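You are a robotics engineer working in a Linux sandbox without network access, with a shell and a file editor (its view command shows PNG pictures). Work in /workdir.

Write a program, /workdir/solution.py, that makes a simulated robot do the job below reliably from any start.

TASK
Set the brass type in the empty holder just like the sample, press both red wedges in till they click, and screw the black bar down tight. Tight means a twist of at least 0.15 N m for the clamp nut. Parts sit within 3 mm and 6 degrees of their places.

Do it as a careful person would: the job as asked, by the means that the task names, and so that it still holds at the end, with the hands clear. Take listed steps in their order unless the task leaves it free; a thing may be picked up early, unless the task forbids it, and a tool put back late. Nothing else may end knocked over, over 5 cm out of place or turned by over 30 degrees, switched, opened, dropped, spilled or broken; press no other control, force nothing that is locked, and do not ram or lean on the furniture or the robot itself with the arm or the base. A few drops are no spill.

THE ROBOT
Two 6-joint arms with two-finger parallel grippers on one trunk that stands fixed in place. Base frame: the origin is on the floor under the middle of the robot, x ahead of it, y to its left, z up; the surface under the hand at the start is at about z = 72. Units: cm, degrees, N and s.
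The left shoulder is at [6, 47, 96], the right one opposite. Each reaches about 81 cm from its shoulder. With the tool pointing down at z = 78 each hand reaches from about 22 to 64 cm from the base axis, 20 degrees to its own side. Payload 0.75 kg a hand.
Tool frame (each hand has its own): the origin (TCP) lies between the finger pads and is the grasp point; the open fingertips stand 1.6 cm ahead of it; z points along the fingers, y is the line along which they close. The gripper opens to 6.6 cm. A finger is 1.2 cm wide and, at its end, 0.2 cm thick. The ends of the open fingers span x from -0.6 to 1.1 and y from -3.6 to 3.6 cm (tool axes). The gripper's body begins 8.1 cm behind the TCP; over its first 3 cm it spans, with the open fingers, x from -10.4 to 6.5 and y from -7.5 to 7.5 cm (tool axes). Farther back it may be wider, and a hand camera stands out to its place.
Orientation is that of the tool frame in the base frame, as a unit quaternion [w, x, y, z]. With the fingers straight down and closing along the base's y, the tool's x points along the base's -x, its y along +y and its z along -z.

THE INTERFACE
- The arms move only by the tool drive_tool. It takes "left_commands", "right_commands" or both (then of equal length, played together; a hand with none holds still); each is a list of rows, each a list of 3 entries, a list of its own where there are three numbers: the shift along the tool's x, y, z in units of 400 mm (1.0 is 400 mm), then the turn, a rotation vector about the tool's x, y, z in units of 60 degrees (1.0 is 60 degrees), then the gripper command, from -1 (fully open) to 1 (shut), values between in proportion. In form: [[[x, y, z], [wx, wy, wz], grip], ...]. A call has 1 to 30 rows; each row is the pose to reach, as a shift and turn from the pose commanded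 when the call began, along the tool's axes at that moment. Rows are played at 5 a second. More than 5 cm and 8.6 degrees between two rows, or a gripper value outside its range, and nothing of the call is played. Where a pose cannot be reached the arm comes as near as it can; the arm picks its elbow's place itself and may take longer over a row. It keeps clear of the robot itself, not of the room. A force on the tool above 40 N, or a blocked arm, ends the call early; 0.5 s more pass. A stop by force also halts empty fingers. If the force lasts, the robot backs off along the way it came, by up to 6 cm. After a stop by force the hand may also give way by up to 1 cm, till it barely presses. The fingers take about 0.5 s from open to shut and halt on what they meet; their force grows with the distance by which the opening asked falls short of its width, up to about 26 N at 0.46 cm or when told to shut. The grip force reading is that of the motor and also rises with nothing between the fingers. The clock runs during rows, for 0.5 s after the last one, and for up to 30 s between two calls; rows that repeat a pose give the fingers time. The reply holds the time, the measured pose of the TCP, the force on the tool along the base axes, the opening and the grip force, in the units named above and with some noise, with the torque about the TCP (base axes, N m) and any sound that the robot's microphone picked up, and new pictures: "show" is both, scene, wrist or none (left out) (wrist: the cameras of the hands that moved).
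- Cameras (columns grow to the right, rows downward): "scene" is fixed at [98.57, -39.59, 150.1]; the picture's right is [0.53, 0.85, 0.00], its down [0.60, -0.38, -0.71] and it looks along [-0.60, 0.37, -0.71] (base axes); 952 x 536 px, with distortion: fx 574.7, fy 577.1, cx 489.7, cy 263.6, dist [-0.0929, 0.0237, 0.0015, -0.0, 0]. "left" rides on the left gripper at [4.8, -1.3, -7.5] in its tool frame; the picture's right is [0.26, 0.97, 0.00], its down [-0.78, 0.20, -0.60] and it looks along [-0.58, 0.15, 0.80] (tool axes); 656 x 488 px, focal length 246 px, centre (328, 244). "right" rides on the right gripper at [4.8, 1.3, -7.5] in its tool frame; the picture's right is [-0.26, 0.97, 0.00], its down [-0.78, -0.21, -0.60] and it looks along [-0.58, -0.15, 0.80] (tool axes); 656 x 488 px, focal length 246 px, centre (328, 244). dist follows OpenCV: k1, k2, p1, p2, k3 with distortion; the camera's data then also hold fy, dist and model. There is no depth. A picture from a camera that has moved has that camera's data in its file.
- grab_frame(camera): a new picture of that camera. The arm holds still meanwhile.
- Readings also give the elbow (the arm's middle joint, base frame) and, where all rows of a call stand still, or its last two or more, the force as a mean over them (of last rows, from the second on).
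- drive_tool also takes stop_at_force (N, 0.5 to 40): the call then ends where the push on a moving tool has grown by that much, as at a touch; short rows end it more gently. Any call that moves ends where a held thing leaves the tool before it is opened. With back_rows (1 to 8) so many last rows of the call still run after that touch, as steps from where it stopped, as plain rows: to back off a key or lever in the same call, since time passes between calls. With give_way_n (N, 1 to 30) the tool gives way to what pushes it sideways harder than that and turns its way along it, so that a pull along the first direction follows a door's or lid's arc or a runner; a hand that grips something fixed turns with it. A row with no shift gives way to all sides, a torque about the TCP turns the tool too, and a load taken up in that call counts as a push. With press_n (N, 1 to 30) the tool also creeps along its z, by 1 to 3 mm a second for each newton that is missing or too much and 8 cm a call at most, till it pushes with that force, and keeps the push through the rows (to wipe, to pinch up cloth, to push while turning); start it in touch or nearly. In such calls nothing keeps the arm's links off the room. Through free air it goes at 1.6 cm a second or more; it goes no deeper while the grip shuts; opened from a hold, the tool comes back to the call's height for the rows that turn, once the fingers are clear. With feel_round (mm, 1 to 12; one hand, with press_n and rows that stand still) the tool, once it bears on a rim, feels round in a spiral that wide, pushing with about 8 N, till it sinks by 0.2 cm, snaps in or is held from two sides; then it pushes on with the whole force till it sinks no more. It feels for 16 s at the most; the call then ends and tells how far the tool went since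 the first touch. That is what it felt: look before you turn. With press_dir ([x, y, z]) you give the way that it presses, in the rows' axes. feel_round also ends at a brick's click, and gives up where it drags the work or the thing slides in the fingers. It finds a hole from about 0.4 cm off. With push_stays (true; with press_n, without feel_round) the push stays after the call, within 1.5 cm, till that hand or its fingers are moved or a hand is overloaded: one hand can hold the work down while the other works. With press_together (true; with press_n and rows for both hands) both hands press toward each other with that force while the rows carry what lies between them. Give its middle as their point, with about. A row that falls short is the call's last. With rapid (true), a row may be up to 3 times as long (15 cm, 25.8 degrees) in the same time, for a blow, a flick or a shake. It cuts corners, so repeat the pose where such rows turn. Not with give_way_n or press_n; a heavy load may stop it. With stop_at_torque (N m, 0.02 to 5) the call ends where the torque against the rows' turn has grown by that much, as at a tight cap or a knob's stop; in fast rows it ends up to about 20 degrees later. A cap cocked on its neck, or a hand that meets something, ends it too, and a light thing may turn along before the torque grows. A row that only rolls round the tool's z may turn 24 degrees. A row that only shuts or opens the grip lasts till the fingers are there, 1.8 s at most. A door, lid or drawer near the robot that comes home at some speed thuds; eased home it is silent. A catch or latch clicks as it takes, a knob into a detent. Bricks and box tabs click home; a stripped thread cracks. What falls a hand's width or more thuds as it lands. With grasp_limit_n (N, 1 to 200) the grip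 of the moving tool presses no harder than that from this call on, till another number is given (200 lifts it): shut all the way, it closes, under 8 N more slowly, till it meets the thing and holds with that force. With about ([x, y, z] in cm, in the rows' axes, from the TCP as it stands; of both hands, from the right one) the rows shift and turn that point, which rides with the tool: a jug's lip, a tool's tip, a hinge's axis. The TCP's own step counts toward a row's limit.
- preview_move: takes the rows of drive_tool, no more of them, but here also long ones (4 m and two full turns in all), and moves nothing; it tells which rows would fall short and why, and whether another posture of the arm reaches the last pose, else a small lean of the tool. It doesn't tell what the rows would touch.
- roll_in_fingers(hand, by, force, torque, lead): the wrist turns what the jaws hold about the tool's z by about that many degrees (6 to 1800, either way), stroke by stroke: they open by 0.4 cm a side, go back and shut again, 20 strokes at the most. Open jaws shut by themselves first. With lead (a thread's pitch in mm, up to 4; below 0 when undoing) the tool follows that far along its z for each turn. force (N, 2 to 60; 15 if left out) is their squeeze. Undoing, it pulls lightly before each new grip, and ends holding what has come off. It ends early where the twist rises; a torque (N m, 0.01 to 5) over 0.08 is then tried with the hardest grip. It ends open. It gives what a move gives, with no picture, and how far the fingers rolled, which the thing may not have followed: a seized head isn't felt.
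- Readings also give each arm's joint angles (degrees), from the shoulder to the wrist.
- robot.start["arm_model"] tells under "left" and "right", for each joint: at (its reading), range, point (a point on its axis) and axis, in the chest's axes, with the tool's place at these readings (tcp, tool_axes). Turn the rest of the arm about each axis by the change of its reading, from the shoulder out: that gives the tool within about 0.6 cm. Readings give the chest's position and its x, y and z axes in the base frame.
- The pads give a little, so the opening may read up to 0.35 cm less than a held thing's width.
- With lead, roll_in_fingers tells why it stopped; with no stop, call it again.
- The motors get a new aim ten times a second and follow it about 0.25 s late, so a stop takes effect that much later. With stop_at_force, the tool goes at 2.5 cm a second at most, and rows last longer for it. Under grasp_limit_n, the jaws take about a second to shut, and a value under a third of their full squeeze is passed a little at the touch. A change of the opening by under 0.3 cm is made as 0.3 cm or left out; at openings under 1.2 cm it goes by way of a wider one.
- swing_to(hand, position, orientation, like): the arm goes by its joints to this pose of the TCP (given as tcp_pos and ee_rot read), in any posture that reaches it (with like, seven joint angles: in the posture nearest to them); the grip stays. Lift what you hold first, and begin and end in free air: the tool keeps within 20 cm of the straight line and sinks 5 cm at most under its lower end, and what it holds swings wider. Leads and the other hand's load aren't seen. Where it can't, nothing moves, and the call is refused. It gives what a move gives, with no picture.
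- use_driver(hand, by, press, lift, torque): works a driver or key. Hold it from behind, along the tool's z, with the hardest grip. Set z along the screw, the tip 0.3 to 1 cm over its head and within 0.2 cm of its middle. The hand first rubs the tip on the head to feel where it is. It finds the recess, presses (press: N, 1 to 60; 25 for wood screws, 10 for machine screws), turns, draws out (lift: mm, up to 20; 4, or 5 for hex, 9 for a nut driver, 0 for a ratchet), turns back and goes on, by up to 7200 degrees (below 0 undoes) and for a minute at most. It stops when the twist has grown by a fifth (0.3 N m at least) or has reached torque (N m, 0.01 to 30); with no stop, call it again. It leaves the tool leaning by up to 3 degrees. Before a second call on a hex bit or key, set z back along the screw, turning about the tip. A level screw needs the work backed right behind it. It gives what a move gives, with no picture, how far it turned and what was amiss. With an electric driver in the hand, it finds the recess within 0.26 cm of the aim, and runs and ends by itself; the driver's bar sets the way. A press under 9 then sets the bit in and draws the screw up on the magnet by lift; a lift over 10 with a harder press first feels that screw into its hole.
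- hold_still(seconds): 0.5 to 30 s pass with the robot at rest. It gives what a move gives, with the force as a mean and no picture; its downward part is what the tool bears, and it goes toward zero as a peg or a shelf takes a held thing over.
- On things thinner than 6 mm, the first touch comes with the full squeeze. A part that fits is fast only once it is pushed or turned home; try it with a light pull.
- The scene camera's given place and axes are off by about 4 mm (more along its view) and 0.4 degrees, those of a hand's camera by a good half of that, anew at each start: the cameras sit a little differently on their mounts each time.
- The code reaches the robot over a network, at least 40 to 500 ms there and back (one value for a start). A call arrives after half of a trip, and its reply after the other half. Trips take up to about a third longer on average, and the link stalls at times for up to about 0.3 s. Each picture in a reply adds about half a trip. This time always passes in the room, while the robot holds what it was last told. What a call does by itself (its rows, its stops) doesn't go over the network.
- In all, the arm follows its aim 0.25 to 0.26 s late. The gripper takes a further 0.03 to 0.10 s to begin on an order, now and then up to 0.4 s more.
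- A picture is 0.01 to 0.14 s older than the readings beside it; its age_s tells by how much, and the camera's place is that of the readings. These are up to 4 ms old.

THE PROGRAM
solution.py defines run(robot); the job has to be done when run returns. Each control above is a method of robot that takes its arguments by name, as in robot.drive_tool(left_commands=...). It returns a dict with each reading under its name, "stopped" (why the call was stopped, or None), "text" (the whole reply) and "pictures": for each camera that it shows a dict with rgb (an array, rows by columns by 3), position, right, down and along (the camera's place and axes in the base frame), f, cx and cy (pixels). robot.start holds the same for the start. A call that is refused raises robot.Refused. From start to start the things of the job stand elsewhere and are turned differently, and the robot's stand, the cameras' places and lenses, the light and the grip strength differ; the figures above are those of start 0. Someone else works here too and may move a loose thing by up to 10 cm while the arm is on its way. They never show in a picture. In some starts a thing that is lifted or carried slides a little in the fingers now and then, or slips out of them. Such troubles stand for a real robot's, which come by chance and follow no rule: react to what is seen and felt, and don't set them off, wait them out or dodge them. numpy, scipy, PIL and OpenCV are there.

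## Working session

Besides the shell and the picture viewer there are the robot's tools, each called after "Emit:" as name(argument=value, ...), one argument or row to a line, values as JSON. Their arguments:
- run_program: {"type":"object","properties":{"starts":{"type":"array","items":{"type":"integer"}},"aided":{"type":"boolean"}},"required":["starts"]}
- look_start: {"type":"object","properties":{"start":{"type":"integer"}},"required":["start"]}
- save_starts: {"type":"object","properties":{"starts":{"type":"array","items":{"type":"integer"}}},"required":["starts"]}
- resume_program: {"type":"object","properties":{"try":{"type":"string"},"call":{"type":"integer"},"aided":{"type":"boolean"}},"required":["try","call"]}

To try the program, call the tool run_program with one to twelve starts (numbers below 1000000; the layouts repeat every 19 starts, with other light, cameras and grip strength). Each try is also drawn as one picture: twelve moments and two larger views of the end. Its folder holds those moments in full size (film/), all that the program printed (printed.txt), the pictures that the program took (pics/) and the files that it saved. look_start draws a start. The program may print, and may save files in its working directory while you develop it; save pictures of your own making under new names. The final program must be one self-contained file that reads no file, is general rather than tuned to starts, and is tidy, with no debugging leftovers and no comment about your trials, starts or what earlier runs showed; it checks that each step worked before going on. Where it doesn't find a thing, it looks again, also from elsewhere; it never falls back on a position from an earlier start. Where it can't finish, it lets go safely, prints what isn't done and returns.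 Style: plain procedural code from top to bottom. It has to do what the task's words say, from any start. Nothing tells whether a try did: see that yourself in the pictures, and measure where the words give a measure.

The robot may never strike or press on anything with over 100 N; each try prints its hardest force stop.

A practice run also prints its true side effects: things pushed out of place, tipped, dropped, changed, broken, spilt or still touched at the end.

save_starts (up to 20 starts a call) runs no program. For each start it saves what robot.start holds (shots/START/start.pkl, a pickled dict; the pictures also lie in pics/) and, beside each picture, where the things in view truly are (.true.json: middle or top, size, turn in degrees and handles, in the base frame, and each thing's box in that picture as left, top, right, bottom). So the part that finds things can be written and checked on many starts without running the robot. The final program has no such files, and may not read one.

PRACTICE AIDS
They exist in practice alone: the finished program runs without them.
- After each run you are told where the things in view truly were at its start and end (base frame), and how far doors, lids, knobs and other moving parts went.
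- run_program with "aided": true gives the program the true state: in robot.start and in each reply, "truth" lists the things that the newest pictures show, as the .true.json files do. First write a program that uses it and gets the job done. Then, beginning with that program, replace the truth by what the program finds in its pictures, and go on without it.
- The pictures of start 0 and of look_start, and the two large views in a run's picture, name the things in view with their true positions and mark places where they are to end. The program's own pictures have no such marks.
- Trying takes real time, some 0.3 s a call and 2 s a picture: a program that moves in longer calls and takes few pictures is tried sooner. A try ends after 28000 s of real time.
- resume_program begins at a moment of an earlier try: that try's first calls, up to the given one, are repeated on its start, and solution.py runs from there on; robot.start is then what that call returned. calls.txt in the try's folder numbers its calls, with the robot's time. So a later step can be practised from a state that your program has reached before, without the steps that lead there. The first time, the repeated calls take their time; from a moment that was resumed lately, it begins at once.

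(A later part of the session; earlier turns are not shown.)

```bash
cd /workdir && cat src/70*
```

```text
# ---------------------------------------------------------------- taking and putting down

DENSITY = {"wedge": .001, "nut": .006, "bar": .006}
PLAY = 1.3


def weight_of(kind):
    return sum(np.prod(np.subtract(high, low)) for low, high in SOLIDS[kind]) * DENSITY.get(kind, .007)


@functools.cache
def grasps(kind):
    """Ways to hold a part: tool poses in its frame, the widths between the jaws and what each costs."""
    tilts = np.arange(0, 360, 7.5)
    if kind == "nut":
        height, spots = .65, list(itertools.product((0, -.3, .3), (0, .15)))
        jaws, tilts = [(turn(2, yaw), 2 * NUT_RADIUS) for yaw in range(0, 180, 15)], np.arange(-18, 19) * 7.5
    elif kind == "bar":
        height, spots = 1.6, [(0, 0), (0, .15)]
        jaws, tilts = [(turn(2, yaw), 2 * KNOB_RADIUS) for yaw in range(0, 180, 15)], np.arange(-6, 7) * 7.5
    elif kind == "wedge":
        height, spots = WEDGE_TOP / 2, [(0, .1), (-.25, .1), (.25, .1), (0, -.2), (0, .4)]
        jaws = [(np.eye(4), 2 * WEDGE_HALF), (turn(2, 90), WIDTH[kind]), (turn(0, 90), WEDGE_TOP)]
    else:
        height, spots = 1.6, [(0, 0), (0, .5), (-.3, .25), (.3, .25), (-.4, .7), (.4, .7)]
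        slant = np.degrees(np.arctan2(WIDTH[kind], 2 * BODY_HALF))
        jaws = [(np.eye(4), 2 * BODY_HALF), (turn(2, 90), WIDTH[kind])]
        jaws += [(turn(2, side * slant), size((WIDTH[kind], 2 * BODY_HALF))) for side in (-1, 1)]
    ways = [(shift(z=height) @ axes @ shift(x, 0, z) @ turn(1, 180 + tilt) @ turn(2, flip) @ frame(-TIP), width,
             size(np.subtract((x, z), spots[0])) + 5 * abs(x) * (kind == "nut"), (x, z) == spots[kind in GLYPHS])
            for (axes, width), (x, z), tilt, flip in itertools.product(jaws, spots, tilts, (0, 180))]
    tools, widths, costs, plain = map(np.array, zip(*ways))
    tips, kept = (tools @ frame(TIP))[:, :3, 3], np.ones(len(tools), bool)
    if kind in GLYPHS:
        corners, past = abs(tools[:, :2, 1]).max(1) < .95, (tips[:, :2] * tools[:, :2, 2]).sum(1)
        finger = np.linspace(*finger_corners(0, 1)[:2], 12).reshape(-1, 3) * (1, 0, 1) @ np.swapaxes(tools[:, :3, :3], 1, 2) + tools[:, None, :3, 3]
        off_foot = np.where(abs(tools[:, 0, 1]) > .95, 1, np.maximum(abs(finger[..., 0]) - WIDTH[kind] / 2, finger[..., 2] - FOOT_TOP).min(1))
        kept = (off_foot > .35) & (~corners | ((tools[:, 2, 2] < -.55) & (past > -.01) & (past < .3)))
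        costs = costs + 2.5 * corners + 4 * (.55 - off_foot).clip(0)
    return Record(tool=tools[kept], held=tools[kept], width=widths[kept], cost=costs[kept], plain=plain[kept])


def rough_grasps(part, count=9000):
    """Askew and shallow grasps, to get a part out of a tight place. The jaws then square the part up."""
    ways, uniform = grasps(part.kind), state.random.uniform
    chosen = state.random.choice(np.flatnonzero((part.pose @ ways.tool)[:, 2, 2] < -.6), count)
    tips = part.pose @ ways.tool[chosen] @ frame(TIP)
    top = carry(part.pose, part_corners(part.kind))[:, 2].max()
    level = abs(tips[:, 2, 1]) < .55
    lift, lean, yaw = uniform(0, 1, count) * (top - .5 - tips[:, 2, 3]), uniform(-20, 20, count), uniform(-15, 15, count)
    held = shift(z=lift) @ tips
    askew = nudged(held, np.c_[np.zeros((count, 3)), tips[:, :3, 0] * lean[:, None] + np.outer(yaw, (0, 0, 1))])
    tool, held = ((inverse(part.pose) @ poses @ frame(-TIP))[level] for poses in (askew, held))
    return Record(tool=tool, held=held, width=ways.width[chosen][level],
                  cost=(ways.cost[chosen] + lift + (lean / 20)**2 + (yaw / 15)**2)[level])


def pose_costs(hand, tools, openings, boxes, least=.12):
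    """What it costs a hand to work at each tool pose; infinite where it cannot."""
    shape, tools = tools.shape[:-2], tools.reshape(-1, 4, 4)
    openings, costs = np.broadcast_to(openings, shape).ravel(), np.full(len(tools), np.inf)
    chosen = np.flatnonzero(tools[:, 2, 2] < -.6)
    joints, raised = joints_for(hand, tools[chosen]), joints_for(hand, shift(z=5.) @ tools[chosen])
    room = np.minimum(joint_room(joints), joint_room(raised) + 2)
    good = (room > .8) & (abs(joints - raised).max(1) < 40)
    chosen, joints, room = chosen[good], joints[good], room[good]
    costs[chosen] = 6 / room + 10 * (3 - room).clip(0) + 2 * (1 + tools[chosen, 2, 2])
    costs[chosen] += ((35 - joints[:, 2]).clip(0) + (25 - joints[:, 4]).clip(0)) / 20
    for opening in np.unique(openings[chosen]):
        some = chosen[openings[chosen] == opening]
        space = clearance(tools[some], hand_points(opening), boxes, .8)
        costs[some] += np.where(space > least, 6 * (.8 - space)**2, np.inf)
    return costs.reshape(shape)


def cheapest(costs, count):
    order = np.argsort(costs)[:count]
    return order[np.isfinite(costs[order])]


def free_spots(part, count):
    """Places on bare table, well away from other things and within reach of both arms if possible."""
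    spots = grid(-13, 5, -16, 40, 0, 1).reshape(-1, 3)
    bare = cv2.blur(table_texture(state.scene)[1], (5 * MAP_SCALE,) * 2)
    bare = sample(bare, (spots[None, :, 1::-1] - MAP[0, 0, 1::-1]) * MAP_SCALE)[0]
    space = np.full(len(spots), 6.)
    for pose, half in obstacles(part):
        space = np.minimum(space, size((abs((spots + (0, 0, 1) - pose[:3, 3]) @ pose[:3, :3]) - half).clip(0)))
    reach = np.max([size(spots[:, :2] - state.model.arms[hand].shoulder[:2, 3]) for hand in HANDS], 0)
    scores = np.where((space > 3) & (bare > .5), space + 3 * bare - reach / 4 + 100, 0)
    chosen = []
    while len(chosen) < count and scores.max() > 0:
        chosen.append(spots[scores.argmax()])
        scores[size(spots - chosen[-1]) < 5] = 0
    return chosen


def resting_places(part):
    """Poses in which a part may be put down on the table. Of upright parts, only a wedge may be laid on its side."""
    rests = resting_poses(part.kind)[:1 if part.pose[2, 2] > .7 and part.kind != "wedge" else 5]
    stops = np.array([frame(spot) @ turn(2, yaw) @ rest for spot in free_spots(part, 4)
                      for yaw in range(0, 360, 15) for rest in rests]).reshape(-1, 4, 4)
    if part.kind == "bar":
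        return stops[clearance(stops, grid(-BAR_LENGTH / 2, BAR_LENGTH / 2, 0, 0, 1.9, .6)[:, 0], obstacles(part), 2.) > 1.8]
    return stops


def taking_costs(part, ways, play=PLAY, boxes=None, least=.12):
    """What each grasp costs each hand. Grasps like those that have missed cost more."""
    boxes, tools = obstacles(part) if boxes is None else boxes, part.pose @ ways.tool
    costs = ways.cost + sum(3 * (size(gap(grasp, ways.tool)[:, 3:]) < 20) for kind, grasp in state.missed if kind == part.kind)
    if not beside_holder(part):
        for width in np.unique(ways.width):
            some = ways.width == width
            costs[some] += np.where(clearance(tools[some], hand_points(width - .3), boxes, .1) > min(least, 0), 0, np.inf)
    return np.array([costs + pose_costs(hand, tools, ways.width + play, boxes, least) for hand in HANDS])


def plan_grasp(part, goal_costs, direct=True):
    """Chooses a hand and a grasp. Where none serves the goal too, it also gives a pose to put the part down in."""
    ways, boxes, play = grasps(part.kind), obstacles(part), PLAY
    take, finish = taking_costs(part, ways), np.array([goal_costs(hand, ways.tool, ways.width, boxes) for hand in HANDS])
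    h, way = np.unravel_index((take + finish).argmin(), take.shape)
    best = Record(cost=(take + finish)[h, way] if direct else np.inf, hand=HANDS[h], grasp=ways.tool[way],
                  held=ways.tool[way], width=ways.width[way], play=play, stop=None)
    if best.cost < 9:
        return best
    stops = resting_places(part)

    def at_stops(hand, options, some):
        return pose_costs(hand, stops[:, None] @ options.held[some], options.width[some] + PLAY, boxes) + options.cost[some]

    onward = np.full(len(stops), np.inf)
    for hand, last in zip(HANDS, finish):
        some = cheapest(last + ways.cost + 3 * (ways.cost > .45), 40)
        onward = np.minimum(onward, (at_stops(hand, ways, some) + last[some]).min(1, initial=np.inf))
    if part.pose[2, 2] < .7:
        onward[(stops[:, 2, 2] < .7) & (part.kind != "wedge")] = np.inf
        between = np.hstack([at_stops(hand, ways, np.flatnonzero(ways.plain)) for hand in HANDS])
        for _ in range(2):
            onward = np.minimum(onward, 3 + (between + (between + onward[:, None]).min(0, initial=np.inf)).min(1))
    if part.pose[2, 2] < .7:
        onward[abs(gap(part.pose, stops) / (2, 2, 2, 12, 12, 12)).max(1) < 1] = np.inf
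    for rough in (False, True):
        if rough:
            ways, play = rough_grasps(part), .9
            take = taking_costs(part, ways, play, least=-.05) + 4
        for hand, first in zip(HANDS, take):
            some = cheapest(first, 30) if rough else np.union1d(cheapest(first, 30), cheapest(first + 99 * ~ways.plain, 60))
            costs = at_stops(hand, ways, some) + first[some] + onward[:, None] + 3
            if costs.min(initial=np.inf) < best.cost:
                stop, way = np.unravel_index(costs.argmin(), costs.shape)
                best = Record(cost=costs.min(), hand=hand, grasp=ways.tool[some[way]], held=ways.held[some[way]],
                              width=ways.width[some[way]], play=play, stop=stops[stop])
        if take.min() < 3.5 and np.isfinite(best.cost):
            break
    return best


def hover(hand, tool):
    """Brings the hand over a pose, at the height for travel."""
    height = max(TRAVEL_HEIGHT - carry(tool, riding_points(hand))[:, 2].min(), .5)
    joints = joints_for(hand, shift(z=height) @ tool)
    if joint_room(joints) < -1:
        raise Trouble("a pose is out of reach")
    travel(hand, joints)


def fit_in_hand(view, kind, tool, grasp):
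    """The best of several fits round the grasp that is expected: a score, and the part's pose."""
    view = Record(**{**vars(view), "hidden": cv2.erode(view.hidden, np.ones((13, 13)))})
    tip, best = tool @ frame(TIP), (-1, None)
    others, silhouette = (obstacles(), CONTRAST) if kind == "wedge" else ((), None)
    spread, doubt = {"bar": ([.12, .08, .1, 3, 4, 1], .1), "nut": ([.15, .1, .1, .5, 1, .5], .15),
                     "wedge": ([.15, .1, .08, .3, .3, .3], .3)}.get(kind, ([.2, .12, .15, 1, .7, 1], .12))
    slides = [(x, z, 0, 0) for x, z in ((0, 0), (-.2, 0), (.2, 0), (0, .4), (-.45, 0), (.45, 0), (0, -.4), (-.4, .6), (.4, .6), (0, 1))]
    swings = [(x, z, swing, 0) for swing in (-8, 8, -16, 16, -26, 26) for x, z, _, _ in slides[:4]]
    pitches = [(0, 0, swing, pitch) for swing in (0, -6, 6) for pitch in (-2, 2, -4, 4, -6.5, 6.5) if kind == "bar"]
    for tried, (y, (x, z, swing, pitch)) in enumerate(itertools.product((0, -.25, .25), slides + swings + pitches)):
        tipped = nudged(tip, np.r_[0, 0, 0, pitch * unit(np.cross(tip[:3, 1], (0, 0, 1)))])
        start = tipped @ shift(x, y, z) @ turn(1, swing) @ frame(-TIP) @ inverse(grasp)
        pose, share, misfit = fit_part([view], kind, start, spread, tip, others, (10, 5, 3, 2)[kind != "bar":], silhouette)
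        slid = gap(tip, pose @ grasp @ frame(TIP))
        score = share * (1 - misfit) - doubt * (size(slid[:3]) + bool(swing) * (kind != "bar")) - .003 * size(slid[3:])
        best = max(best, (score, pose), key=lambda fit: fit[0])
        if tried >= 2 and best[0] > (.35 if y else .7):
            break
    return best


def see_in_hand(part, over_holder=False):
    """Finds out how a part now sits between the fingers. Over the holder, the grasp takes up the arm's error too."""
    hand = part.hand
    view = snap(hand)
    score, part.pose = fit_in_hand(view, part.kind, tool_now(hand), part.grasp)
    if score < .5 and part.kind in GLYPHS and not over_holder:
        other, pose = fit_in_hand(view, part.kind, tool_now(hand), turn(2, 180) @ part.grasp)
        score, part.pose = (other, pose @ turn(2, 180)) if other > score else (score, part.pose)
    say('in hand', part.kind, score, state.opening[hand], gap(frame(TIP), inverse(tool_now(hand)) @ part.pose @ part.grasp @ frame(TIP)))  # DEV
    if score < .25 or state.opening[hand] < part.width - .6:
        state.missed.append((part.kind, part.grasp))
        raise Trouble("the " + part.kind + " is not in the hand as it should be")
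    if over_holder:
        seen = inverse(view.pose) @ part.pose
        sight_holder(view, part.pose[:3, 3])
        part.pose = view.pose @ seen
    part.grasp = inverse(part.pose) @ tool_now(hand)


def sight_costs(hand, tools):
    """What it costs that the hand's camera looks at the fingertips aslant and not from straight above."""
    ray = tools[..., :3, :3] @ (TIP - MOUNT[hand][:3, 3])
    return 15 * (1 + ray[..., 2] / size(ray))


def take(part, plan):
    """Picks a part up, after a last look from just above. Tells whether it still lay where it was."""
    hand = plan.hand
    say('plan', part.kind, hand, float(plan.cost), gap(np.eye(4), part.pose), 'tilt', np.degrees(np.arccos(-(part.pose @ plan.grasp)[2, 2])), 'w', plan.width, plan.stop is not None and gap(np.eye(4), plan.stop))  # DEV
    state.asked[hand] = FULL_OPENING
    hover(hand, part.pose @ plan.grasp)
    view = snap(hand)
    share = 0
    for x, y in ((0, 0), (.5, 0), (-.5, 0), (0, .5), (0, -.5)):
        if share < .7:
            fit = fit_part([view], part.kind, shift(x, y) @ part.pose, ON_TABLE * [1, 1, 4, 2, 2, part.kind != "nut"],
                           others=obstacles(part), reaches=(12, 8, 5, 3, 2))
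            pose, share = fit[:2] if fit[1] >= share else (pose, share)
    just_found = not beside_holder(part) or state.last_seen is not None and size(middle(part) - state.last_seen) < .4
    if share < .55 and not just_found:
        say('not there', share)  # DEV
        forget(part)
        take_stock(view)
        survey(state.last_seen)
        return False
    part.pose, state.last_seen = pose if share > .55 else part.pose, None
    tool = part.pose @ plan.grasp
    deeper = shift(z=-.35 * (part.kind == "nut")) @ tool
    state.asked[hand] = plan.width + plan.play
    move(hand, [shift(z=tool_now(hand)[2, 3] - tool[2, 3] - .3) @ tool, deeper])
    settle(hand, deeper)
    set_jaws(hand, 0, 4)
    if abs(state.opening[hand] - plan.width + .15) > .4:
        set_jaws(hand, plan.width + plan.play)
        state.missed.append((part.kind, plan.grasp))
        forget(part)
        raise Trouble("the fingers missed the " + part.kind)
    off = carry(inverse(tool) @ tool_now(hand), TIP) - TIP
    part.grasp, part.hand, part.width, part.taken = plan.held @ shift(off[0], 0, off[2]), hand, plan.width, tool
    state.load[hand] = weight_of(part.kind)
    rise(hand)
    return True


def let_go(part, play=PLAY):
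    hand = part.hand
    part.pose = tool_now(hand) @ inverse(part.grasp)
    part.hand, state.load[hand] = None, 0.
    set_jaws(hand, part.width + play)


def put_down(part, pose, checked=True):
    hand = part.hand
    hover(hand, pose @ part.grasp)
    if checked:
        see_in_hand(part)
    move(hand, [shift(z=.8) @ pose @ part.grasp, shift(z=-.25) @ pose @ part.grasp], 6.)
    let_go(part)
    part.pose, part.up = shift(*part.pose[:2, 3] - pose[:2, 3]) @ pose, pose[:3, 2] * size(part.up)
    rise(hand)


def loose_parts(kind):
    """The parts of a kind that are not yet in place; only those in the holder if there are any."""
    parts = [part for part in state.parts if part.kind == kind and not part.placed]
    return [part for part in parts if carry(part.pose, part_corners(kind))[:, 2].min() > .7] or parts


def fetch(kind, goal_costs):
    """Gets a loose part of a kind into a hand, held in a way that suits its goal."""
    looks = 0
    survey()
    for _ in range(16):
        unclear = [part for part in loose_parts(kind) if kind == "wedge" and size(part.up) < .3 and looks < 8]
        if unclear and beside_holder(unclear[0]):
            take_stock(look(middle(unclear[0])[None], np.ones(1), 16)[0])
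            survey(middle(unclear[0]))
            looks += 1
            continue
        plans = [(plan_grasp(part, goal_costs, not unclear and (kind == "wedge" or part.pose[2, 2] > .7)), part)
                 for part in loose_parts(kind)]
        plan, part = min(plans, key=lambda pair: pair[0].cost)
        upright = part.pose[2, 2] > .7
        if not np.isfinite(plan.cost):
            work_loose(part)
        elif take(part, plan):
            if plan.stop is None:
                return part
            put_down(part, plan.stop)
            if kind in GLYPHS and not upright and part.pose[2, 2] > .7:
                forget(part)
        survey(state.last_seen)
    raise Trouble("the " + kind + " could not be picked up")


def inspect(part, hand, seats, play, mishaps):
    """Tells whether a part has one of its proper poses in the holder, within a play, and notes its pose.

    The hand that is over it looks first. In doubt, it is looked at from two more sides.
    """
    views = [look_down(hand, part.pose[:3, 3])]
    for enough in (.6, .55, .4):
        seated, astray = (ranked_fits(views[-2:], part.kind, guesses, spread, obstacles(part))[0]
                          for guesses, spread in ((seats, play), (mishaps, ANYHOW)))
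        say('inspected', part.kind, seated[0], gap(seats[0], seated[1])[:3], astray[0], gap(seats[0], astray[1]).round(1))  # DEV
        alike = size(np.subtract(*(carry(fit[1], part_corners(part.kind)) for fit in (seated, astray)))).max() < .25
        if max(seated[0], astray[0] * alike) > max(enough, astray[0] - .1):
            part.pose = seated[1]
            return True
        if len(views) < 3:
            views.append(look_closely(middle(part) + (0, 0, 1), views[1:], obstacles(part)))
    part.pose = astray[1]
    if astray[0] < .45:
        forget(part)
    return False


def forget(part):
    """Drops a part from the list, so that it is sought anew."""
    state.parts = [other for other in state.parts if other is not part]
    state.last_seen = middle(part)


def free_hands():
    """Puts down whatever a hand still holds, and lifts both hands clear."""
    for hand in HANDS:
        part = held_by(hand)
        set_jaws(hand, state.asked[hand] if part else max(state.asked[hand], state.opening[hand] + .6))
        if part:
            part.pose = tool_now(hand) @ inverse(part.grasp)
        if part and state.opening[hand] < part.width - .8:
            forget(part)
            state.load[hand] = 0.
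        rise(hand)
        if held_by(hand):
            stops = resting_places(part)
            costs = pose_costs(hand, stops @ part.grasp, part.width + PLAY, obstacles(), 0.)
            put_down(part, stops[costs.argmin()] if np.isfinite(costs).any() else part.taken @ inverse(part.grasp), False)


FINGER_TURNS = np.array([turn(2, azimuth) @ turn(1, 180 - tilt) @ turn(2, roll) for azimuth in range(0, 360, 15)
                         for tilt in np.arange(0, 53, 7.5) for roll in range(0, 360, 15)])


def choose_finger(tools, costs_for):
    """The hand and the pose, out of many, that serve best to push a part with the shut fingertips."""
    costs = np.array([costs_for(hand) + (abs(state.joints[hand] - PARKED).max() < 8) * .3
                      + abs(np.nan_to_num(joints_for(hand, tools)) - state.joints[hand]).max(1) / 600 for hand in HANDS])
    if not np.isfinite(costs).any():
        return None, None
    hand, way = np.unravel_index(costs.argmin(), costs.shape)
    say('finger', HANDS[hand], float(costs.min()), 'tilt', np.degrees(np.arccos(-tools[way, 2, 2])), joints_for(HANDS[hand], tools[way]))  # DEV
    return HANDS[hand], tools[way]


def poke_pose(part, point):
    """A hand, and a pose in which its shut fingertips bear on a point of a part from above."""
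    tools = FINGER_TURNS.copy()
    tips = np.vstack([finger_corners(0, side)[0] for side in (-1, 1)]) @ np.swapaxes(tools[:, :3, :3], 1, 2)
    bearing = np.exp(-tips[..., 2:] / .15)
    tools[:, :3, 3] = point - np.c_[((tips * bearing).sum(1) / bearing.sum(1))[:, :2], tips[..., 2].min(1)]
    return choose_finger(tools, lambda hand: pose_costs(hand, tools, 0., obstacles(part), 0.)
                         + (np.nan_to_num(joints_for(hand, tools)[:, 1]) - 61).clip(0))


def shove_pose(part, azimuth, length):
    """A hand, and a pose in which its shut fingertips bear low on a part's side, to push it a length along.

    Of the bar, the higher end is pushed.
    """
    pose, corners = part.pose, part_corners(part.kind)[-8:]
    if part.kind == "bar":
        pose, corners = pose @ shift(9.6 * np.sign(pose[2, 0])), part_corners("bar")[:8] * (.13, 1, 1)
    corners = carry(pose, corners)
    course = shift(*corners.mean(0)[:2], corners[:, 2].min()) @ turn(2, azimuth)
    low, high = (bound(carry(inverse(course), corners), 0) for bound in (np.min, np.max))
    tools = course @ shift(low[0], 0, 1) @ FINGER_TURNS @ frame(-TIP)
    turns = FINGER_TURNS[np.max([joint_room(joints_for(hand, tools)) for hand in HANDS], 0) > -3]
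    spots = frame(grid(0, 0, .45 - high[1], high[1] - .45, 0, (high[1] - .45) / 1.01)[:, 0])
    tools = (shift(z=np.arange(.5, 1.5, .3))[:, None, None] @ spots[:, None] @ turns @ frame(-TIP)).reshape(-1, 4, 4)
    points = np.vstack([np.linspace(*finger_corners(0, side)[:2], 30)[:20, 2:].reshape(-1, 3) for side in (-1, 1)])
    x, y, z = np.moveaxis(np.float32(points @ np.swapaxes(tools[:, :3, :3], 1, 2) + tools[:, None, :3, 3]), -1, 0)
    x = np.where((abs(y) < high[1] + .1) & (z < high[2] + .15), x, -9)
    bearing = np.exp((x - x.max(1, keepdims=True)) / .05)
    side, height = ((values * bearing).sum(1) / bearing.sum(1) for values in (y, z))
    costs = 4 * (height - .6).clip(0) + abs(side) + 2 * (x.max(1) - x[:, [0, 1, 40, 41]].max(1))
    chosen = cheapest(np.where(height < min(1.7, high[2] - .3), costs, np.inf), 9000)
    tools = course @ shift(low[0] - x.max(1)[chosen]) @ tools[chosen]
    before, after = (course @ shift(step) @ inverse(course) @ tools for step in (-.4, length + .1))
    say('shove options', len(chosen))  # DEV
    return choose_finger(tools, lambda hand: costs[chosen] + (
        pose_costs(hand, before, 0., obstacles(part), .05) + pose_costs(hand, after, 0., obstacles(part), .05)) / 2)


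def reach_finger(hand, part, tool):
    """Brings shut fingertips to just above a pose. Gives what makes up for the arm's error there."""
    state.asked[hand] = FULL_OPENING
    hover(hand, tool)
    view = look_down(hand, part.pose[:3, 3])
    error = tool_now(hand) @ state.model.arms[hand].mount @ inverse(view.pose)
    set_jaws(hand, 0.)
    move(hand, [error @ shift(z=2.) @ tool, error @ shift(z=.5) @ tool], 6.)
    return error


def press(part, point, forces):
    """Presses down on a point of a part with one force after another. Gives the hand, and whether there was a click."""
    hand, tool = poke_pose(part, point)
    if not hand:
        raise Trouble("no finger can get at the " + part.kind)
    tool = reach_finger(hand, part, tool) @ tool
    settle(hand, shift(z=.3) @ tool, (.1, .1, .3, 9))
    state.heard, push, clicked = "", np.zeros(3), False
    for force in forces:
        push[2] = -force
        move(hand, [tool], 6., [push], rest=2)
        miss = carry(tool, TIP) - carry(tool_now(hand), TIP)
        say('press', force, -miss, push[:2], state.joints[hand][1], state.heard)  # DEV
        clicked = "snap" in state.heard or "click" in state.heard
        if clicked or abs(miss[2]) > 1.2:
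            break
        push = (push + 5 * miss).clip(-5, 5)
    move(hand, [shift(z=.5) @ tool_now(hand)], 3.)
    rise(hand)
    return hand, clicked


def shove(part, azimuth, length, force=1.):
    """Pushes a part a length along. Gives the hand, if one could get at it."""
    hand, tool = shove_pose(part, azimuth, length)
    if hand:
        way = turn(2, azimuth)[:3, 0]
        tool = reach_finger(hand, part, frame(-.4 * way) @ tool) @ tool
        move(hand, [frame(-.4 * way) @ tool], 6.)
        move(hand, [frame(length * way) @ tool] * 2, 2.5, [min(force, .7) * way, force * way], rest=2)
        say('shoved', gap(frame(length * way) @ tool @ frame(TIP), tool_now(hand) @ frame(TIP))[:3])  # DEV
        move(hand, [frame(max(length - .5, -.4) * way) @ shift(z=.2) @ tool])
        part.pose = frame(length * way) @ part.pose
        rise(hand)
    return hand


def work_loose(part):
    """Pushes a part that no hand can take toward a place where one could."""
    pushes = []
    for azimuth, length in itertools.product(range(0, 360, 30), (.8, 1.6, 3.)):
        way = turn(2, azimuth)[:3, 0]
        if min(part_room(part, frame(share * length * way) @ shift(z=.3)) for share in (.5, 1)) > np.clip(part_room(part), -.15, 0):
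            moved = Record(kind=part.kind, pose=frame(length * way) @ part.pose)
            cost = taking_costs(moved, grasps(part.kind), boxes=obstacles(part), least=-.1).min()
            pushes.append((min(cost, 30) + way[0] * length + state.random.uniform(), azimuth, length))
    for _, azimuth, length in sorted(pushes)[:12]:
        if shove(part, azimuth, length):
            say('worked loose', part.kind, azimuth, length)  # DEV
            return forget(part)
    raise Trouble("no hand can get at the " + part.kind)
```

```bash
cd /workdir && cat src/80* src/90* src/95*
```

```text
# ---------------------------------------------------------------- the rows of type

def read_sample():
    """The places of all types in the holder, row by row, as the sample shows them. A row is read whole from one picture."""
    rows, views, (x, y, _) = {ROW_X: None, -ROW_X: None}, [], state.sample[:3, 3]
    for _ in range(8):
        points = carry(state.sample, np.vstack([grid(row_x, row_x, -7, 6, FLOOR + GLYPH_TOP, 1)[0] for row_x in rows if not rows[row_x]]))
        views.append(look(points, np.ones(len(points)), 20, lambda eyes: unlike(views, points.mean(0), eyes).clip(0, .25))[0])
        finds = spot_faces(views[-1], list(GLYPHS), FLOOR, (x - 7, x + 7, y - 11, y + 11))
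        for find in finds:
            find.pose = inverse(state.sample) @ find.pose
        for row_x in rows:
            row = sorted((find for find in finds if abs(find.pose[0, 3] - row_x) < 2 and find.match > .8), key=lambda find: find.pose[1, 3])
            widths = np.array([WIDTH[find.kind] for find in row])
            places = np.cumsum(widths) - widths / 2 - CHANNEL_END
            if abs(2 * CHANNEL_END - widths.sum() - WIDTH["wedge"]) < .6 and np.ptp(places - [find.pose[1, 3] for find in row]) < .45:
                rows[row_x] = [Record(kind=find.kind, x=row_x, y=place, yaw=90 * np.sign(find.pose[1, 0]), part=None)
                               for find, place in zip(row, places)]
        if all(rows.values()):
            return rows[ROW_X] + rows[-ROW_X]
    raise Trouble("the sample could not be read")


def leaning(slot, lean, y, inward=0., lift=0., yaw=None):
    """A type's pose in its channel, tipped over one edge of its foot, which lies by the wall."""
    side = np.sign(lean) or 1
    edge = shift(slot.x + side * (CHANNEL_HALF - .06 - FOOT_TOP * np.sin(np.radians(abs(lean))) - inward), y, FLOOR + lift)
    return edge @ turn(1, lean) @ shift(-side * FOOT_HALF) @ turn(2, slot.yaw if yaw is None else yaw)


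def slimmed(boxes, x):
    """Obstacles, with the types in one row made thinner: fingers may brush along these."""
    return [(pose, half - (0, .2 * (abs(pose[0, 3] - x) < .5 and pose[2, 3] > RIM), 0)) for pose, half in boxes]


def row_slack(x):
    """How far the last type in a row stands short of its place."""
    slots = [slot for slot in state.slots if slot.x == x and slot.part]
    return max(slots[-1].part.pose[1, 3] - slots[-1].y, 0) if slots else 0.


def ways_into_row(slot, hand, tools, widths, boxes):
    """Ways to bring a type into its row, and what each costs with each grasp.

    Held across the row, a type is slid home in the hand. Otherwise it is let go short of its place.
    """
    across, along = abs(tools[:, 1, 1]) > .95, abs(tools[:, 0, 1]) > .95
    free = slot.y + row_slack(slot.x)
    room = CHANNEL_END - .15 - free - WIDTH[slot.kind] / 2
    ways, costs = [], []
    for yaw, lean, ahead in itertools.product((slot.yaw, -slot.yaw)[:1 + (slot.kind == "flower")], (-16, -24, 16), (.6, 1.3)):
        start = free + min(ahead, room)
        entry = pose_costs(hand, leaning(slot, lean, start, .6, .3, yaw) @ tools, widths, boxes) + ahead
        for rest, short in itertools.product(np.sign(lean) * np.array([0, 5, 9]), (0, start - slot.y)):
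            some = np.flatnonzero(np.isfinite(entry) & (across | (short > 0)))
            some = some[joint_room(joints_for(hand, leaning(slot, rest, start, yaw=yaw) @ tools[some])) > 1]
            last = leaning(slot, rest, slot.y + short, yaw=yaw) @ tools[some]
            leaving = pose_costs(hand, last, widths[some] + .5 * (short > 0), boxes if short else slimmed(boxes, slot.x), 0)
            cost = np.full(len(tools), np.inf)
            cost[some] = (entry[some] + leaving) / 2 + abs(rest) / 8 + 3 * (short > 0) + 5 * along[some]
            ways.append(Record(yaw=yaw, lean=lean, start=start, rest=rest, short=short))
            costs.append(cost)
    return ways, np.array(costs)


def choose_way(part, ways_for, first_pose):
    """Carries a part over the start of its best way, looks how it is held, and chooses the way anew."""
    ways, costs = ways_for(part.hand, part.grasp[None], np.array([part.width]), obstacles())
    way = ways[costs.argmin()]
    hover(part.hand, first_pose(way) @ part.grasp)
    see_in_hand(part, over_holder=True)
    ways, costs = ways_for(part.hand, part.grasp[None], np.array([part.width]), obstacles())
    say('way', costs.argmin(), way if isinstance(way, Record) else gap(np.eye(4), ways[costs.argmin()]), float(costs.min()))  # DEV
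    return ways[costs.argmin()] if np.isfinite(costs.min()) else way


def inspect_type(slot, part, hand):
    """Makes sure that a type stands flat in its channel, the right way round, and notes where."""
    y, yaw = part.pose[1, 3], 90 * np.sign(part.pose[1, 0])
    seats = [leaning(slot, 0, y + step, .06, yaw=yaw) for step in (0, .5, -.5, 1., 1.6)]
    mishaps = [leaning(slot, lean, y + step, .3, yaw=yaw) for lean in (-14, 14) for step in (0, .6)]
    mishaps += [seats[0] @ turn(2, 180)] * (part.kind not in ("flower", "S")) + [shift(x, 0, RIM - FLOOR) @ seats[0] for x in (-.4, .4)]
    part.placed = inspect(part, hand, seats, (.06, .4, .03, .5, .5, 1.2), mishaps)
    slot.part = part if part.placed else None
    if not part.placed:
        raise Trouble("the " + part.kind + " does not stand flat in its row")
    part.pose = leaning(slot, 0, part.pose[1, 3], yaw=yaw)


def check_rows():
    """Looks whether the types that were set still stand in their rows; any that does not is to be set anew."""
    slots = [slot for slot in state.slots if slot.part]
    for _ in range(2):
        if slots:
            view = look(np.array([carry(slot.part.pose, (0, 0, GLYPH_TOP)) for slot in slots]), np.ones(len(slots)), 19)[0]
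            sight_holder(view, (0, 0, RIM))
            for find in spot_faces(view, list(GLYPHS), FLOOR, (-6, 6, -10, 10)):
                slots = [slot for slot in slots if slot.kind != find.kind or size(middle(slot.part) - middle(find)) > .5]
    say('rows in doubt', *[slot.kind for slot in slots])  # DEV
    for slot in slots:
        inspect_type(slot, slot.part, look(middle(slot.part)[None], np.ones(1), 16)[0].hand)


def fill_rows(count):
    """Makes sure that the first so many places are filled."""
    if state.rows_in_doubt:
        check_rows()
    state.rows_in_doubt = True
    for slot in state.slots[:count]:
        if not slot.part or slot is state.slots[count - 1]:
            set_type(slot)
    state.rows_in_doubt = False


def set_type(slot):
    ways_for = functools.partial(ways_into_row, slot)
    if not slot.part:
        part = fetch(slot.kind, lambda *grasp: ways_for(*grasp)[1].min(0))
        hand = part.hand
        way = choose_way(part, ways_for, lambda way: leaning(slot, way.lean, way.start, .6, .35, way.yaw))
        side = np.sign(way.lean)
        entry = leaning(slot, way.lean, way.start, .6, .35, way.yaw) @ part.grasp
        move(hand, [shift(z=2.) @ entry, entry])
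        poses = [leaning(slot, way.lean, way.start, 0, .3, way.yaw), leaning(slot, way.lean, way.start, yaw=way.yaw),
                 leaning(slot, way.rest, way.start, yaw=way.yaw)]
        move(hand, [pose @ part.grasp for pose in poses], 4., [(2 * side, 0, 0), (2 * side, 0, -3), (side, 0, -3)])
        say('down', gap(poses[-1], tool_now(hand) @ inverse(part.grasp)), state.opening[hand], state.joints[hand][1])  # DEV
        last = leaning(slot, way.rest, slot.y + way.short, yaw=way.yaw)
        if not way.short:
            move(hand, [last @ part.grasp] * 2, 4., [(0, 0, 0), (0, -4, -1)], rest=2)
            say('slid', gap(last, tool_now(hand) @ inverse(part.grasp)))  # DEV
        move(hand, [tool_now(hand)], 4., [(0, 0, -.5) if way.short else (0, -1, -.5)], rest=0)
        let_go(part, .6 if way.short else PLAY)
        part.pose = leaning(slot, 0, part.pose[1, 3], yaw=way.yaw)
        rise(hand)
        inspect_type(slot, part, hand)
    for _ in range(2):
        if row_slack(slot.x) > .35:
            hand = shove(slot.part, -90, row_slack(slot.x), 2.)
            if hand:
                inspect_type(slot, slot.part, hand)
    for other in state.slots:
        if other.part and other.x == slot.x:
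            other.part.pose[1, 3] = min(other.part.pose[1, 3], other.y + row_slack(slot.x))


# ---------------------------------------------------------------- the wedges

WEDGE_Y, WEDGE_PLAY = CHANNEL_END - .84, (.2, .1, .08, 2, 2, 4)


def ways_for_wedge(x, hand, tools, widths, boxes):
    """Poses in which a wedge, held across the row, is let go in its gap, and what each costs with each grasp."""
    boxes = boxes + [box(shift(x, WEDGE_Y - 1, FLOOR), (-1.5, -2, 1), (1.5, .15, BODY_TOP))]
    ways, costs, across = [], [], np.flatnonzero(abs(tools[:, 1, 1]) > .95)
    for yaw, lean in itertools.product((-90, 90), range(0, -31, -6)):
        ways.append(shift(x - WEDGE_HALF + lean / 200, WEDGE_Y, FLOOR + .2) @ turn(1, lean) @ shift(WEDGE_HALF) @ turn(2, yaw))
        costs.append(np.full(len(tools), np.inf))
        costs[-1][across] = abs(lean) / 6 + pose_costs(hand, ways[-1] @ tools[across], widths[across] + .4, boxes, 0)
    return ways, np.array(costs)


def stand_wedge(part, seat):
    """Sets the near edge of a held wedge's foot on the floor of its gap, and lets it go."""
    see_in_hand(part, over_holder=True)
    hand, axis = part.hand, part.pose[:3, 2]
    edge = np.array([0, -WEDGE_HALF * np.sign(part.pose[0, 1]), 0])
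    goal = seat[:3, 3] + (max(-WEDGE_HALF - .03, .02 - CHANNEL_HALF - (RIM - FLOOR) * axis[0] / axis[2]), 0, 0)
    tool, edge = frame(goal - carry(part.pose, edge)) @ tool_now(hand), carry(inverse(part.grasp), edge)
    for _ in range(5):
        move(hand, [frame(.25 * axis) @ tool], 3.)
        settle(hand, frame(.15 * axis) @ tool, (.07, .15, .15, 9), edge)
        move(hand, [frame(-.1 * axis) @ tool] * 2, 3., [(0, 0, 0), (0, 0, -4)], rest=2)
        say('pushed', carry(tool_now(hand), edge) - goal)  # DEV
        ease(hand)
        miss = carry(tool_now(hand), edge) - goal
        say('lowered', miss, axis)  # DEV
        if abs(miss[0]) < .11 and miss[2] < .25:
            break
    let_go(part)
    say('let go', carry(tool_now(hand), edge) - goal)  # DEV
    part.pose = seat
    rise(hand)


def inspect_wedge(part, hand, seat):
    """Makes sure that a wedge stands in its gap, the right way up."""
    mishaps = [nudged(seat, (0, y, z, lean, 0, 0)) @ flip for flip in (np.eye(4), UPSIDE_DOWN)
               for y, z, lean in ((0, 0, 0), (.5, .6, 18), (.4, .6, 0), (-.2, .3, -18))]
    if not inspect(part, hand, [shift(x) @ seat for x in (0, -.3, .3)], WEDGE_PLAY, mishaps):
        part.up = np.zeros(3)
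        raise Trouble("the wedge does not stand in its gap")


def centre_wedge(part, hand, seat):
    """Pushes a wedge across its gap till it stands upright in the middle."""
    guesses = [nudged(seat, (x, 0, -lean / 55, 0, lean, 0)) for x, lean in ((0, 0), (-.3, 0), (.3, 0), (.3, -10), (.3, -20))]
    for force in (0, 0, .4, .8, None):
        score, pose = ranked_fits([look_down(hand, seat[:3, 3])], "wedge", guesses, WEDGE_PLAY, obstacles(part))[0]
        if score > .3:
            part.pose = pose
        else:
            inspect_wedge(part, hand, seat)
        miss = part.pose[0, 3] - seat[0, 3]
        say('centred', score, gap(seat, part.pose))  # DEV
        hand = abs(miss) > .16 and force is not None and shove(part, 180 * (miss > 0), abs(miss), force)
        if not hand:
            return


def set_wedge(x):
    """Packs a row with a wedge, stands the wedge in the gap behind it and presses it home."""
    ways_for = functools.partial(ways_for_wedge, x)
    fetch_wedge = functools.partial(fetch, "wedge", lambda *grasp: ways_for(*grasp)[1].min(0))
    if not all(slot.part for slot in state.slots):
        if not all(map(beside_holder, loose_parts("wedge"))):
            fetch_wedge()
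            free_hands()
        fill_rows(len(state.slots))
    part = fetch_wedge()
    hand, aside = part.hand, shift(y=.4 + row_slack(x), z=.8)
    way = choose_way(part, ways_for, lambda way: aside @ way)
    move(hand, [shift(z=2.) @ aside @ way @ part.grasp, aside @ way @ part.grasp])
    move(hand, [shift(y=-.2, z=.8) @ way @ part.grasp] * 2, 3., [(0, 0, 0), (0, -3, 0)], rest=2)
    say('packed', gap(way, tool_now(hand) @ inverse(part.grasp)))  # DEV
    touch = np.clip(gap(way, tool_now(hand) @ inverse(part.grasp))[1], -.3, .1)
    for back in (.15, .35, -.05, .5):
        tool = shift(y=touch + back) @ way @ part.grasp
        move(hand, [shift(z=.8) @ tool, tool], 3.)
        if gap(tool, tool_now(hand))[2] < .35:
            break
    for slot in state.slots:
        if slot.x == x:
            slot.part.pose[1, 3] = slot.y
    seat = shift(x, WEDGE_Y, FLOOR) @ turn(2, 90 * np.sign(way[1, 0]))
    stand_wedge(part, seat)
    for _ in range(2):
        centre_wedge(part, hand, seat)
        check_rows()
        hand, part.placed = press(part, carry(part.pose, (0, 0, WEDGE_TOP)), (3, 7, 11, 15, 18, 21, 24, 26, 28))
        if part.placed:
            part.pose = seat
            return
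        inspect_wedge(part, hand, seat)
    part.up = np.zeros(3)
    raise Trouble("the wedge did not click")


# ---------------------------------------------------------------- the bar and its nuts

BAR_SEAT, NUT_SEAT, THREAD_START, PITCH = RIM, RIM + BAR_TOP + .06, 3.48, .1
TIGHT = .2


def ways_onto_studs(kind, y, hand, tools, widths, boxes):
    """Poses of the bar or a nut on the tips of the studs, and what each costs with each grasp.

    The part may swing between the jaws, most of all a bar that they hold a little askew; the arm needs room for that.
    """
    ways = shift(0, y, STUD_TOP) @ turn(2, np.arange(90, 450, 180 if kind == "bar" else 15))
    lowered = shift(z=-1.2) @ ways[:, None] @ tools
    swung = sum(pose_costs(hand, lowered @ frame(TIP) @ turn(1, swing) @ frame(-TIP), widths, [], 0).clip(0, 6) for swing in (-5, 5))
    askew = 1.5 * (abs(abs(tools[:, 1, 1]) - .35) < .25) * (kind == "bar")
    return ways, pose_costs(hand, lowered, widths + .8, boxes, .05) + sight_costs(hand, lowered) + swung / 2 + askew


def slip_onto_studs(kind, y):
    """Lowers the bar or a nut, with a little slope, till a hole has gone onto a stud, and lets it go."""
    ways_for = functools.partial(ways_onto_studs, kind, y)
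    part = fetch(kind, lambda *grasp: ways_for(*grasp)[1].min(0))
    hand, goal = part.hand, choose_way(part, ways_for, lambda way: way)
    holes = np.array([(-STUD_Y, 0, 0), (STUD_Y, 0, 0)] if kind == "bar" else [(0, 0, 0)])
    first = holes[carry(inverse(part.grasp @ MOUNT[hand]), holes)[:, 1].argmin()]
    sloped = goal @ frame(first) @ turn(1, 2.2 * np.sign(first[0])) @ frame(-first)
    say('first', carry(goal, first), 'askew', np.degrees(np.arcsin(abs(part.grasp[1, 1]))), joints_for(hand, sloped @ part.grasp))  # DEV
    for _ in range(8):
        move(hand, [shift(z=.6) @ sloped @ part.grasp], 6.)
        for height, tries in ((.4, 4), (.2, 2), (0, 2), (-.2, 1), (-.45, 1), (-.7, 1)):
            settle(hand, shift(z=height) @ sloped @ part.grasp, (.06, .06, .12, .6), carry(inverse(part.grasp), first), tries)
        see_in_hand(part, over_holder=True)
        miss = carry(part.pose, holes) - carry(goal, holes)
        say('holes', *miss)  # DEV
        on = (miss[:, 2] < -.35) & (size(miss[:, :2]) < .3)
        if on.all():
            move(hand, [shift(z=THREAD_START - part.pose[2, 3]) @ tool_now(hand)] * 2, 3., [(0, 0, 0), (0, 0, -4)], rest=2)
        if on.any():
            ease(hand)
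            let_go(part, .8)
            rise(hand)
            return part
    raise Trouble("the " + kind + " did not go onto the studs")


def set_bar():
    """Lays the bar over the studs. An end that stays on top of its stud is pushed across till it drops."""
    part = slip_onto_studs("bar", 0)
    part.pose = seat = shift(z=BAR_SEAT) @ turn(2, 90 * np.sign(part.pose[1, 0]))
    mishaps = [shift(z=z) @ seat @ turn(1, slope) for z, slope in ((.8, 0), (1.6, 0), (2.6, 0), (.8, -4), (.8, 4), (1.4, -7), (1.4, 7))]
    for tries_left in range(6, -1, -1):
        hand = look(grid(0, 0, -STUD_Y, STUD_Y, 3, 2)[0], np.ones(11), 18)[0].hand
        part.placed = inspect(part, hand, [seat], (.06, .06, .08, .3, .3, .3), mishaps)
        if part.placed:
            part.pose = seat
            return
        high_end = carry(part.pose, (STUD_Y * np.sign(part.pose[2, 0]), 0, 0))
        say('high end', high_end)  # DEV
        if missing() or abs(part.pose[:2, 3]).max() > .8 or not tries_left:
            break
        if high_end[2] < STUD_TOP - .5:
            press(part, high_end * (1, .83, 1) + (0, 0, BAR_TOP), (4, 8))
        elif not shove(part, 180 * (high_end[0] > .05), abs(high_end[0]) + .4):
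            break
    raise Trouble("the bar does not lie on its seat")


def plan_stroke(nut):
    """A hand, and its poses along the longest turn that it can give a nut whose underside is at z = 0."""
    best, boxes, y = (0, None, None), obstacles(nut), nut.pose[1, 3]
    for hand, tilt in itertools.product(HANDS, np.arange(-45, 46, 7.5)):
        tools = shift(0, y, .5) @ turn(2, -np.arange(0, 540, 7.5)) @ turn(1, 180 + tilt) @ frame(-TIP)
        low, high = (shift(z=level) @ tools for level in (NUT_SEAT, STUD_TOP))
        costs = np.maximum(*(pose_costs(hand, poses, 2 * NUT_RADIUS + 1, boxes, 0.) for poses in (low, high)))
        costs[1:][abs(np.diff(joints_for(hand, low), axis=0)).max(1) > 20] = np.inf
        for first, count in itertools.product(range(48), range(4, 22)):
            score = count / (count + 12) / (1 + costs[first:first + count + 1].max() / 6)
            if score > best[0]:
                best = (score, hand, tools[first:first + count + 1])
    if not best[0]:
        raise Trouble("no hand can turn the nut")
    return best[1:]


def screw_nut(y):
    nut = next((part for part in state.parts if part.kind == "nut" and part.placed and part.pose[1, 3] == y), None)
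    if not nut:
        nut = slip_onto_studs("nut", y)
        nut.placed, nut.pose = True, shift(0, y, THREAD_START)
    hand, stroke = plan_stroke(nut)
    say('stroke', hand, len(stroke), np.degrees(np.arccos(-stroke[0, 2, 2])))  # DEV
    state.asked[hand] = FULL_OPENING
    hover(hand, shift(z=nut.pose[2, 3]) @ stroke[0])
    look_down(hand, nut.pose[:3, 3])
    stops, turned = 0, 0.
    while stops < 2 and turned < 4500:
        tools = shift(z=nut.pose[2, 3]) @ stroke
        state.asked[hand] = 2 * NUT_RADIUS + 1
        reached = size(gap(tools, tool_now(hand))[:, 3:]).argmin()
        move(hand, list(tools[reached::-1]) if turned else [shift(z=2.) @ tools[0], tools[0]], 12.)
        settle(hand, tools[0], (.25, .25, .2, 9), tries=6)
        set_jaws(hand, 0)
        if abs(state.opening[hand] - 2 * NUT_RADIUS + .1) > .35:
            set_jaws(hand, 2 * NUT_RADIUS + 1)
            raise Trouble("the fingers missed the nut")
        angles = 7.5 * np.arange(len(tools))
        whole = move(hand, list(shift(z=-PITCH * angles[1:] / 360) @ tools[1:]), 12., stop_at_torque=TIGHT)
        angle = max(angles[size(gap(tools, tool_now(hand))[:, 3:]).argmin()], 1.)
        say('turned', angle, turned, whole, state.opening[hand], carry(tool_now(hand), TIP), felt(hand)[1])  # DEV
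        turned, stops = turned + angle, 0 if whole else stops + 1 if angle < 50 else 1
        nut.pose[2, 3] = max(nut.pose[2, 3] - PITCH * angle / 360, NUT_SEAT)
        set_jaws(hand, 2 * NUT_RADIUS + 1, 2)
    rise(hand)
    if stops < 2 or nut.pose[2, 3] > NUT_SEAT + .25:
        raise Trouble("the nut is not down tight")


# ---------------------------------------------------------------- the job

MOST_TRIES = 10


def begin(robot):
    vars(state).clear()
    state.robot, state.heard, state.random = robot, "", np.random.default_rng(0)
    state.joints, state.opening, state.aim = {}, {}, {}
    state.load, state.asked = dict.fromkeys(HANDS, 0.), dict.fromkeys(HANDS, FULL_OPENING)
    state.parts, state.slots, state.wanted, state.missed = [], [], Counter(), []
    state.rows_in_doubt, state.last_seen = False, None
    take_readings(robot.start)
    set_site(robot.start["pictures"]["scene"], WORK_MIDDLE)
    reset_aims()


def get_bearings():
    """Finds the holders, with the arms out of the way if need be, and takes the first measure of the arms' errors."""
    try:
        find_holders(state.robot.start["pictures"]["scene"])
    except Trouble:
        joints = dict(state.joints)
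        for hand in HANDS:
            follow(hand, [PARKED])
        picture = state.robot.grab_frame(camera="scene")["pictures"]["scene"]
        for hand in HANDS:
            follow(hand, [joints[hand]])
        find_holders(picture)
    for hand in HANDS:
        sight_camera(snap(hand), ((22, 0), (5, 0), (3, 3)))
    calibrate()


def find_everything():
    state.slots = state.slots or read_sample()
    state.wanted = Counter([slot.kind for slot in state.slots] + ["wedge", "wedge", "bar", "nut", "nut"])
    survey()


def make_room():
    """Moves parts away from the holder that the fingers could not get at once the rows are filled."""
    rows = [solid for slot in state.slots for solid in part_boxes(slot.kind, leaning(slot, 0, slot.y))]

    def hemmed_in(part):
        if part.kind == "bar" or beside_holder(part) > 8:
            return False
        return taking_costs(part, grasps(part.kind), boxes=obstacles(part) + rows).min() > max(
            3, taking_costs(part, grasps(part.kind)).min().clip(None, 9) + .5)

    for _ in range(10):
        plans = [(plan_grasp(part, lambda hand, tools, widths, boxes: np.zeros(len(tools)), direct=False), part)
                 for part in state.parts if hemmed_in(part)]
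        plan, part = min(plans, key=lambda pair: pair[0].cost, default=(None, None))
        if not plan or not np.isfinite(plan.cost):
            return
        if take(part, plan):
            put_down(part, plan.stop)


def attempt(step, *arguments):
    """Does a step; where it goes wrong, frees the hands, finds what was lost and tries again."""
    for tries in range(1, MOST_TRIES + 1):
        try:
            if tries > 1:
                free_hands()
                survey(state.last_seen)
            return step(*arguments)
        except (Trouble, state.robot.Refused) as trouble:
            say('TROUBLE', str(trouble)[:150])  # DEV
            if tries == MOST_TRIES or isinstance(trouble, Lost):
                raise


def job_steps():
    yield "finding the holder and the sample", get_bearings
    yield "finding the parts", find_everything
    yield "making room", make_room
    for count, slot in enumerate(state.slots, 1):
        yield "setting the " + slot.kind, functools.partial(fill_rows, count)
    for x in (ROW_X, -ROW_X):
        yield "pressing a wedge in", functools.partial(set_wedge, x)
    yield "laying the bar on", set_bar
    for y in (-STUD_Y, STUD_Y):
        yield "screwing a nut down", functools.partial(screw_nut, y)


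def clear_hands():
    free_hands()
    for hand in HANDS:
        travel(hand, PARKED)


def run(robot):
    begin(robot)
    steps = job_steps()
    for name, step in steps:
        try:
            attempt(step)
        except (Trouble, robot.Refused) as trouble:
            print(f"Not done: {name} ({trouble}), and what follows it:", ", ".join(name for name, _ in steps))
    try:
        attempt(clear_hands)
    except (Trouble, robot.Refused) as trouble:
        print(f"Not done: taking the hands clear ({trouble})")
```

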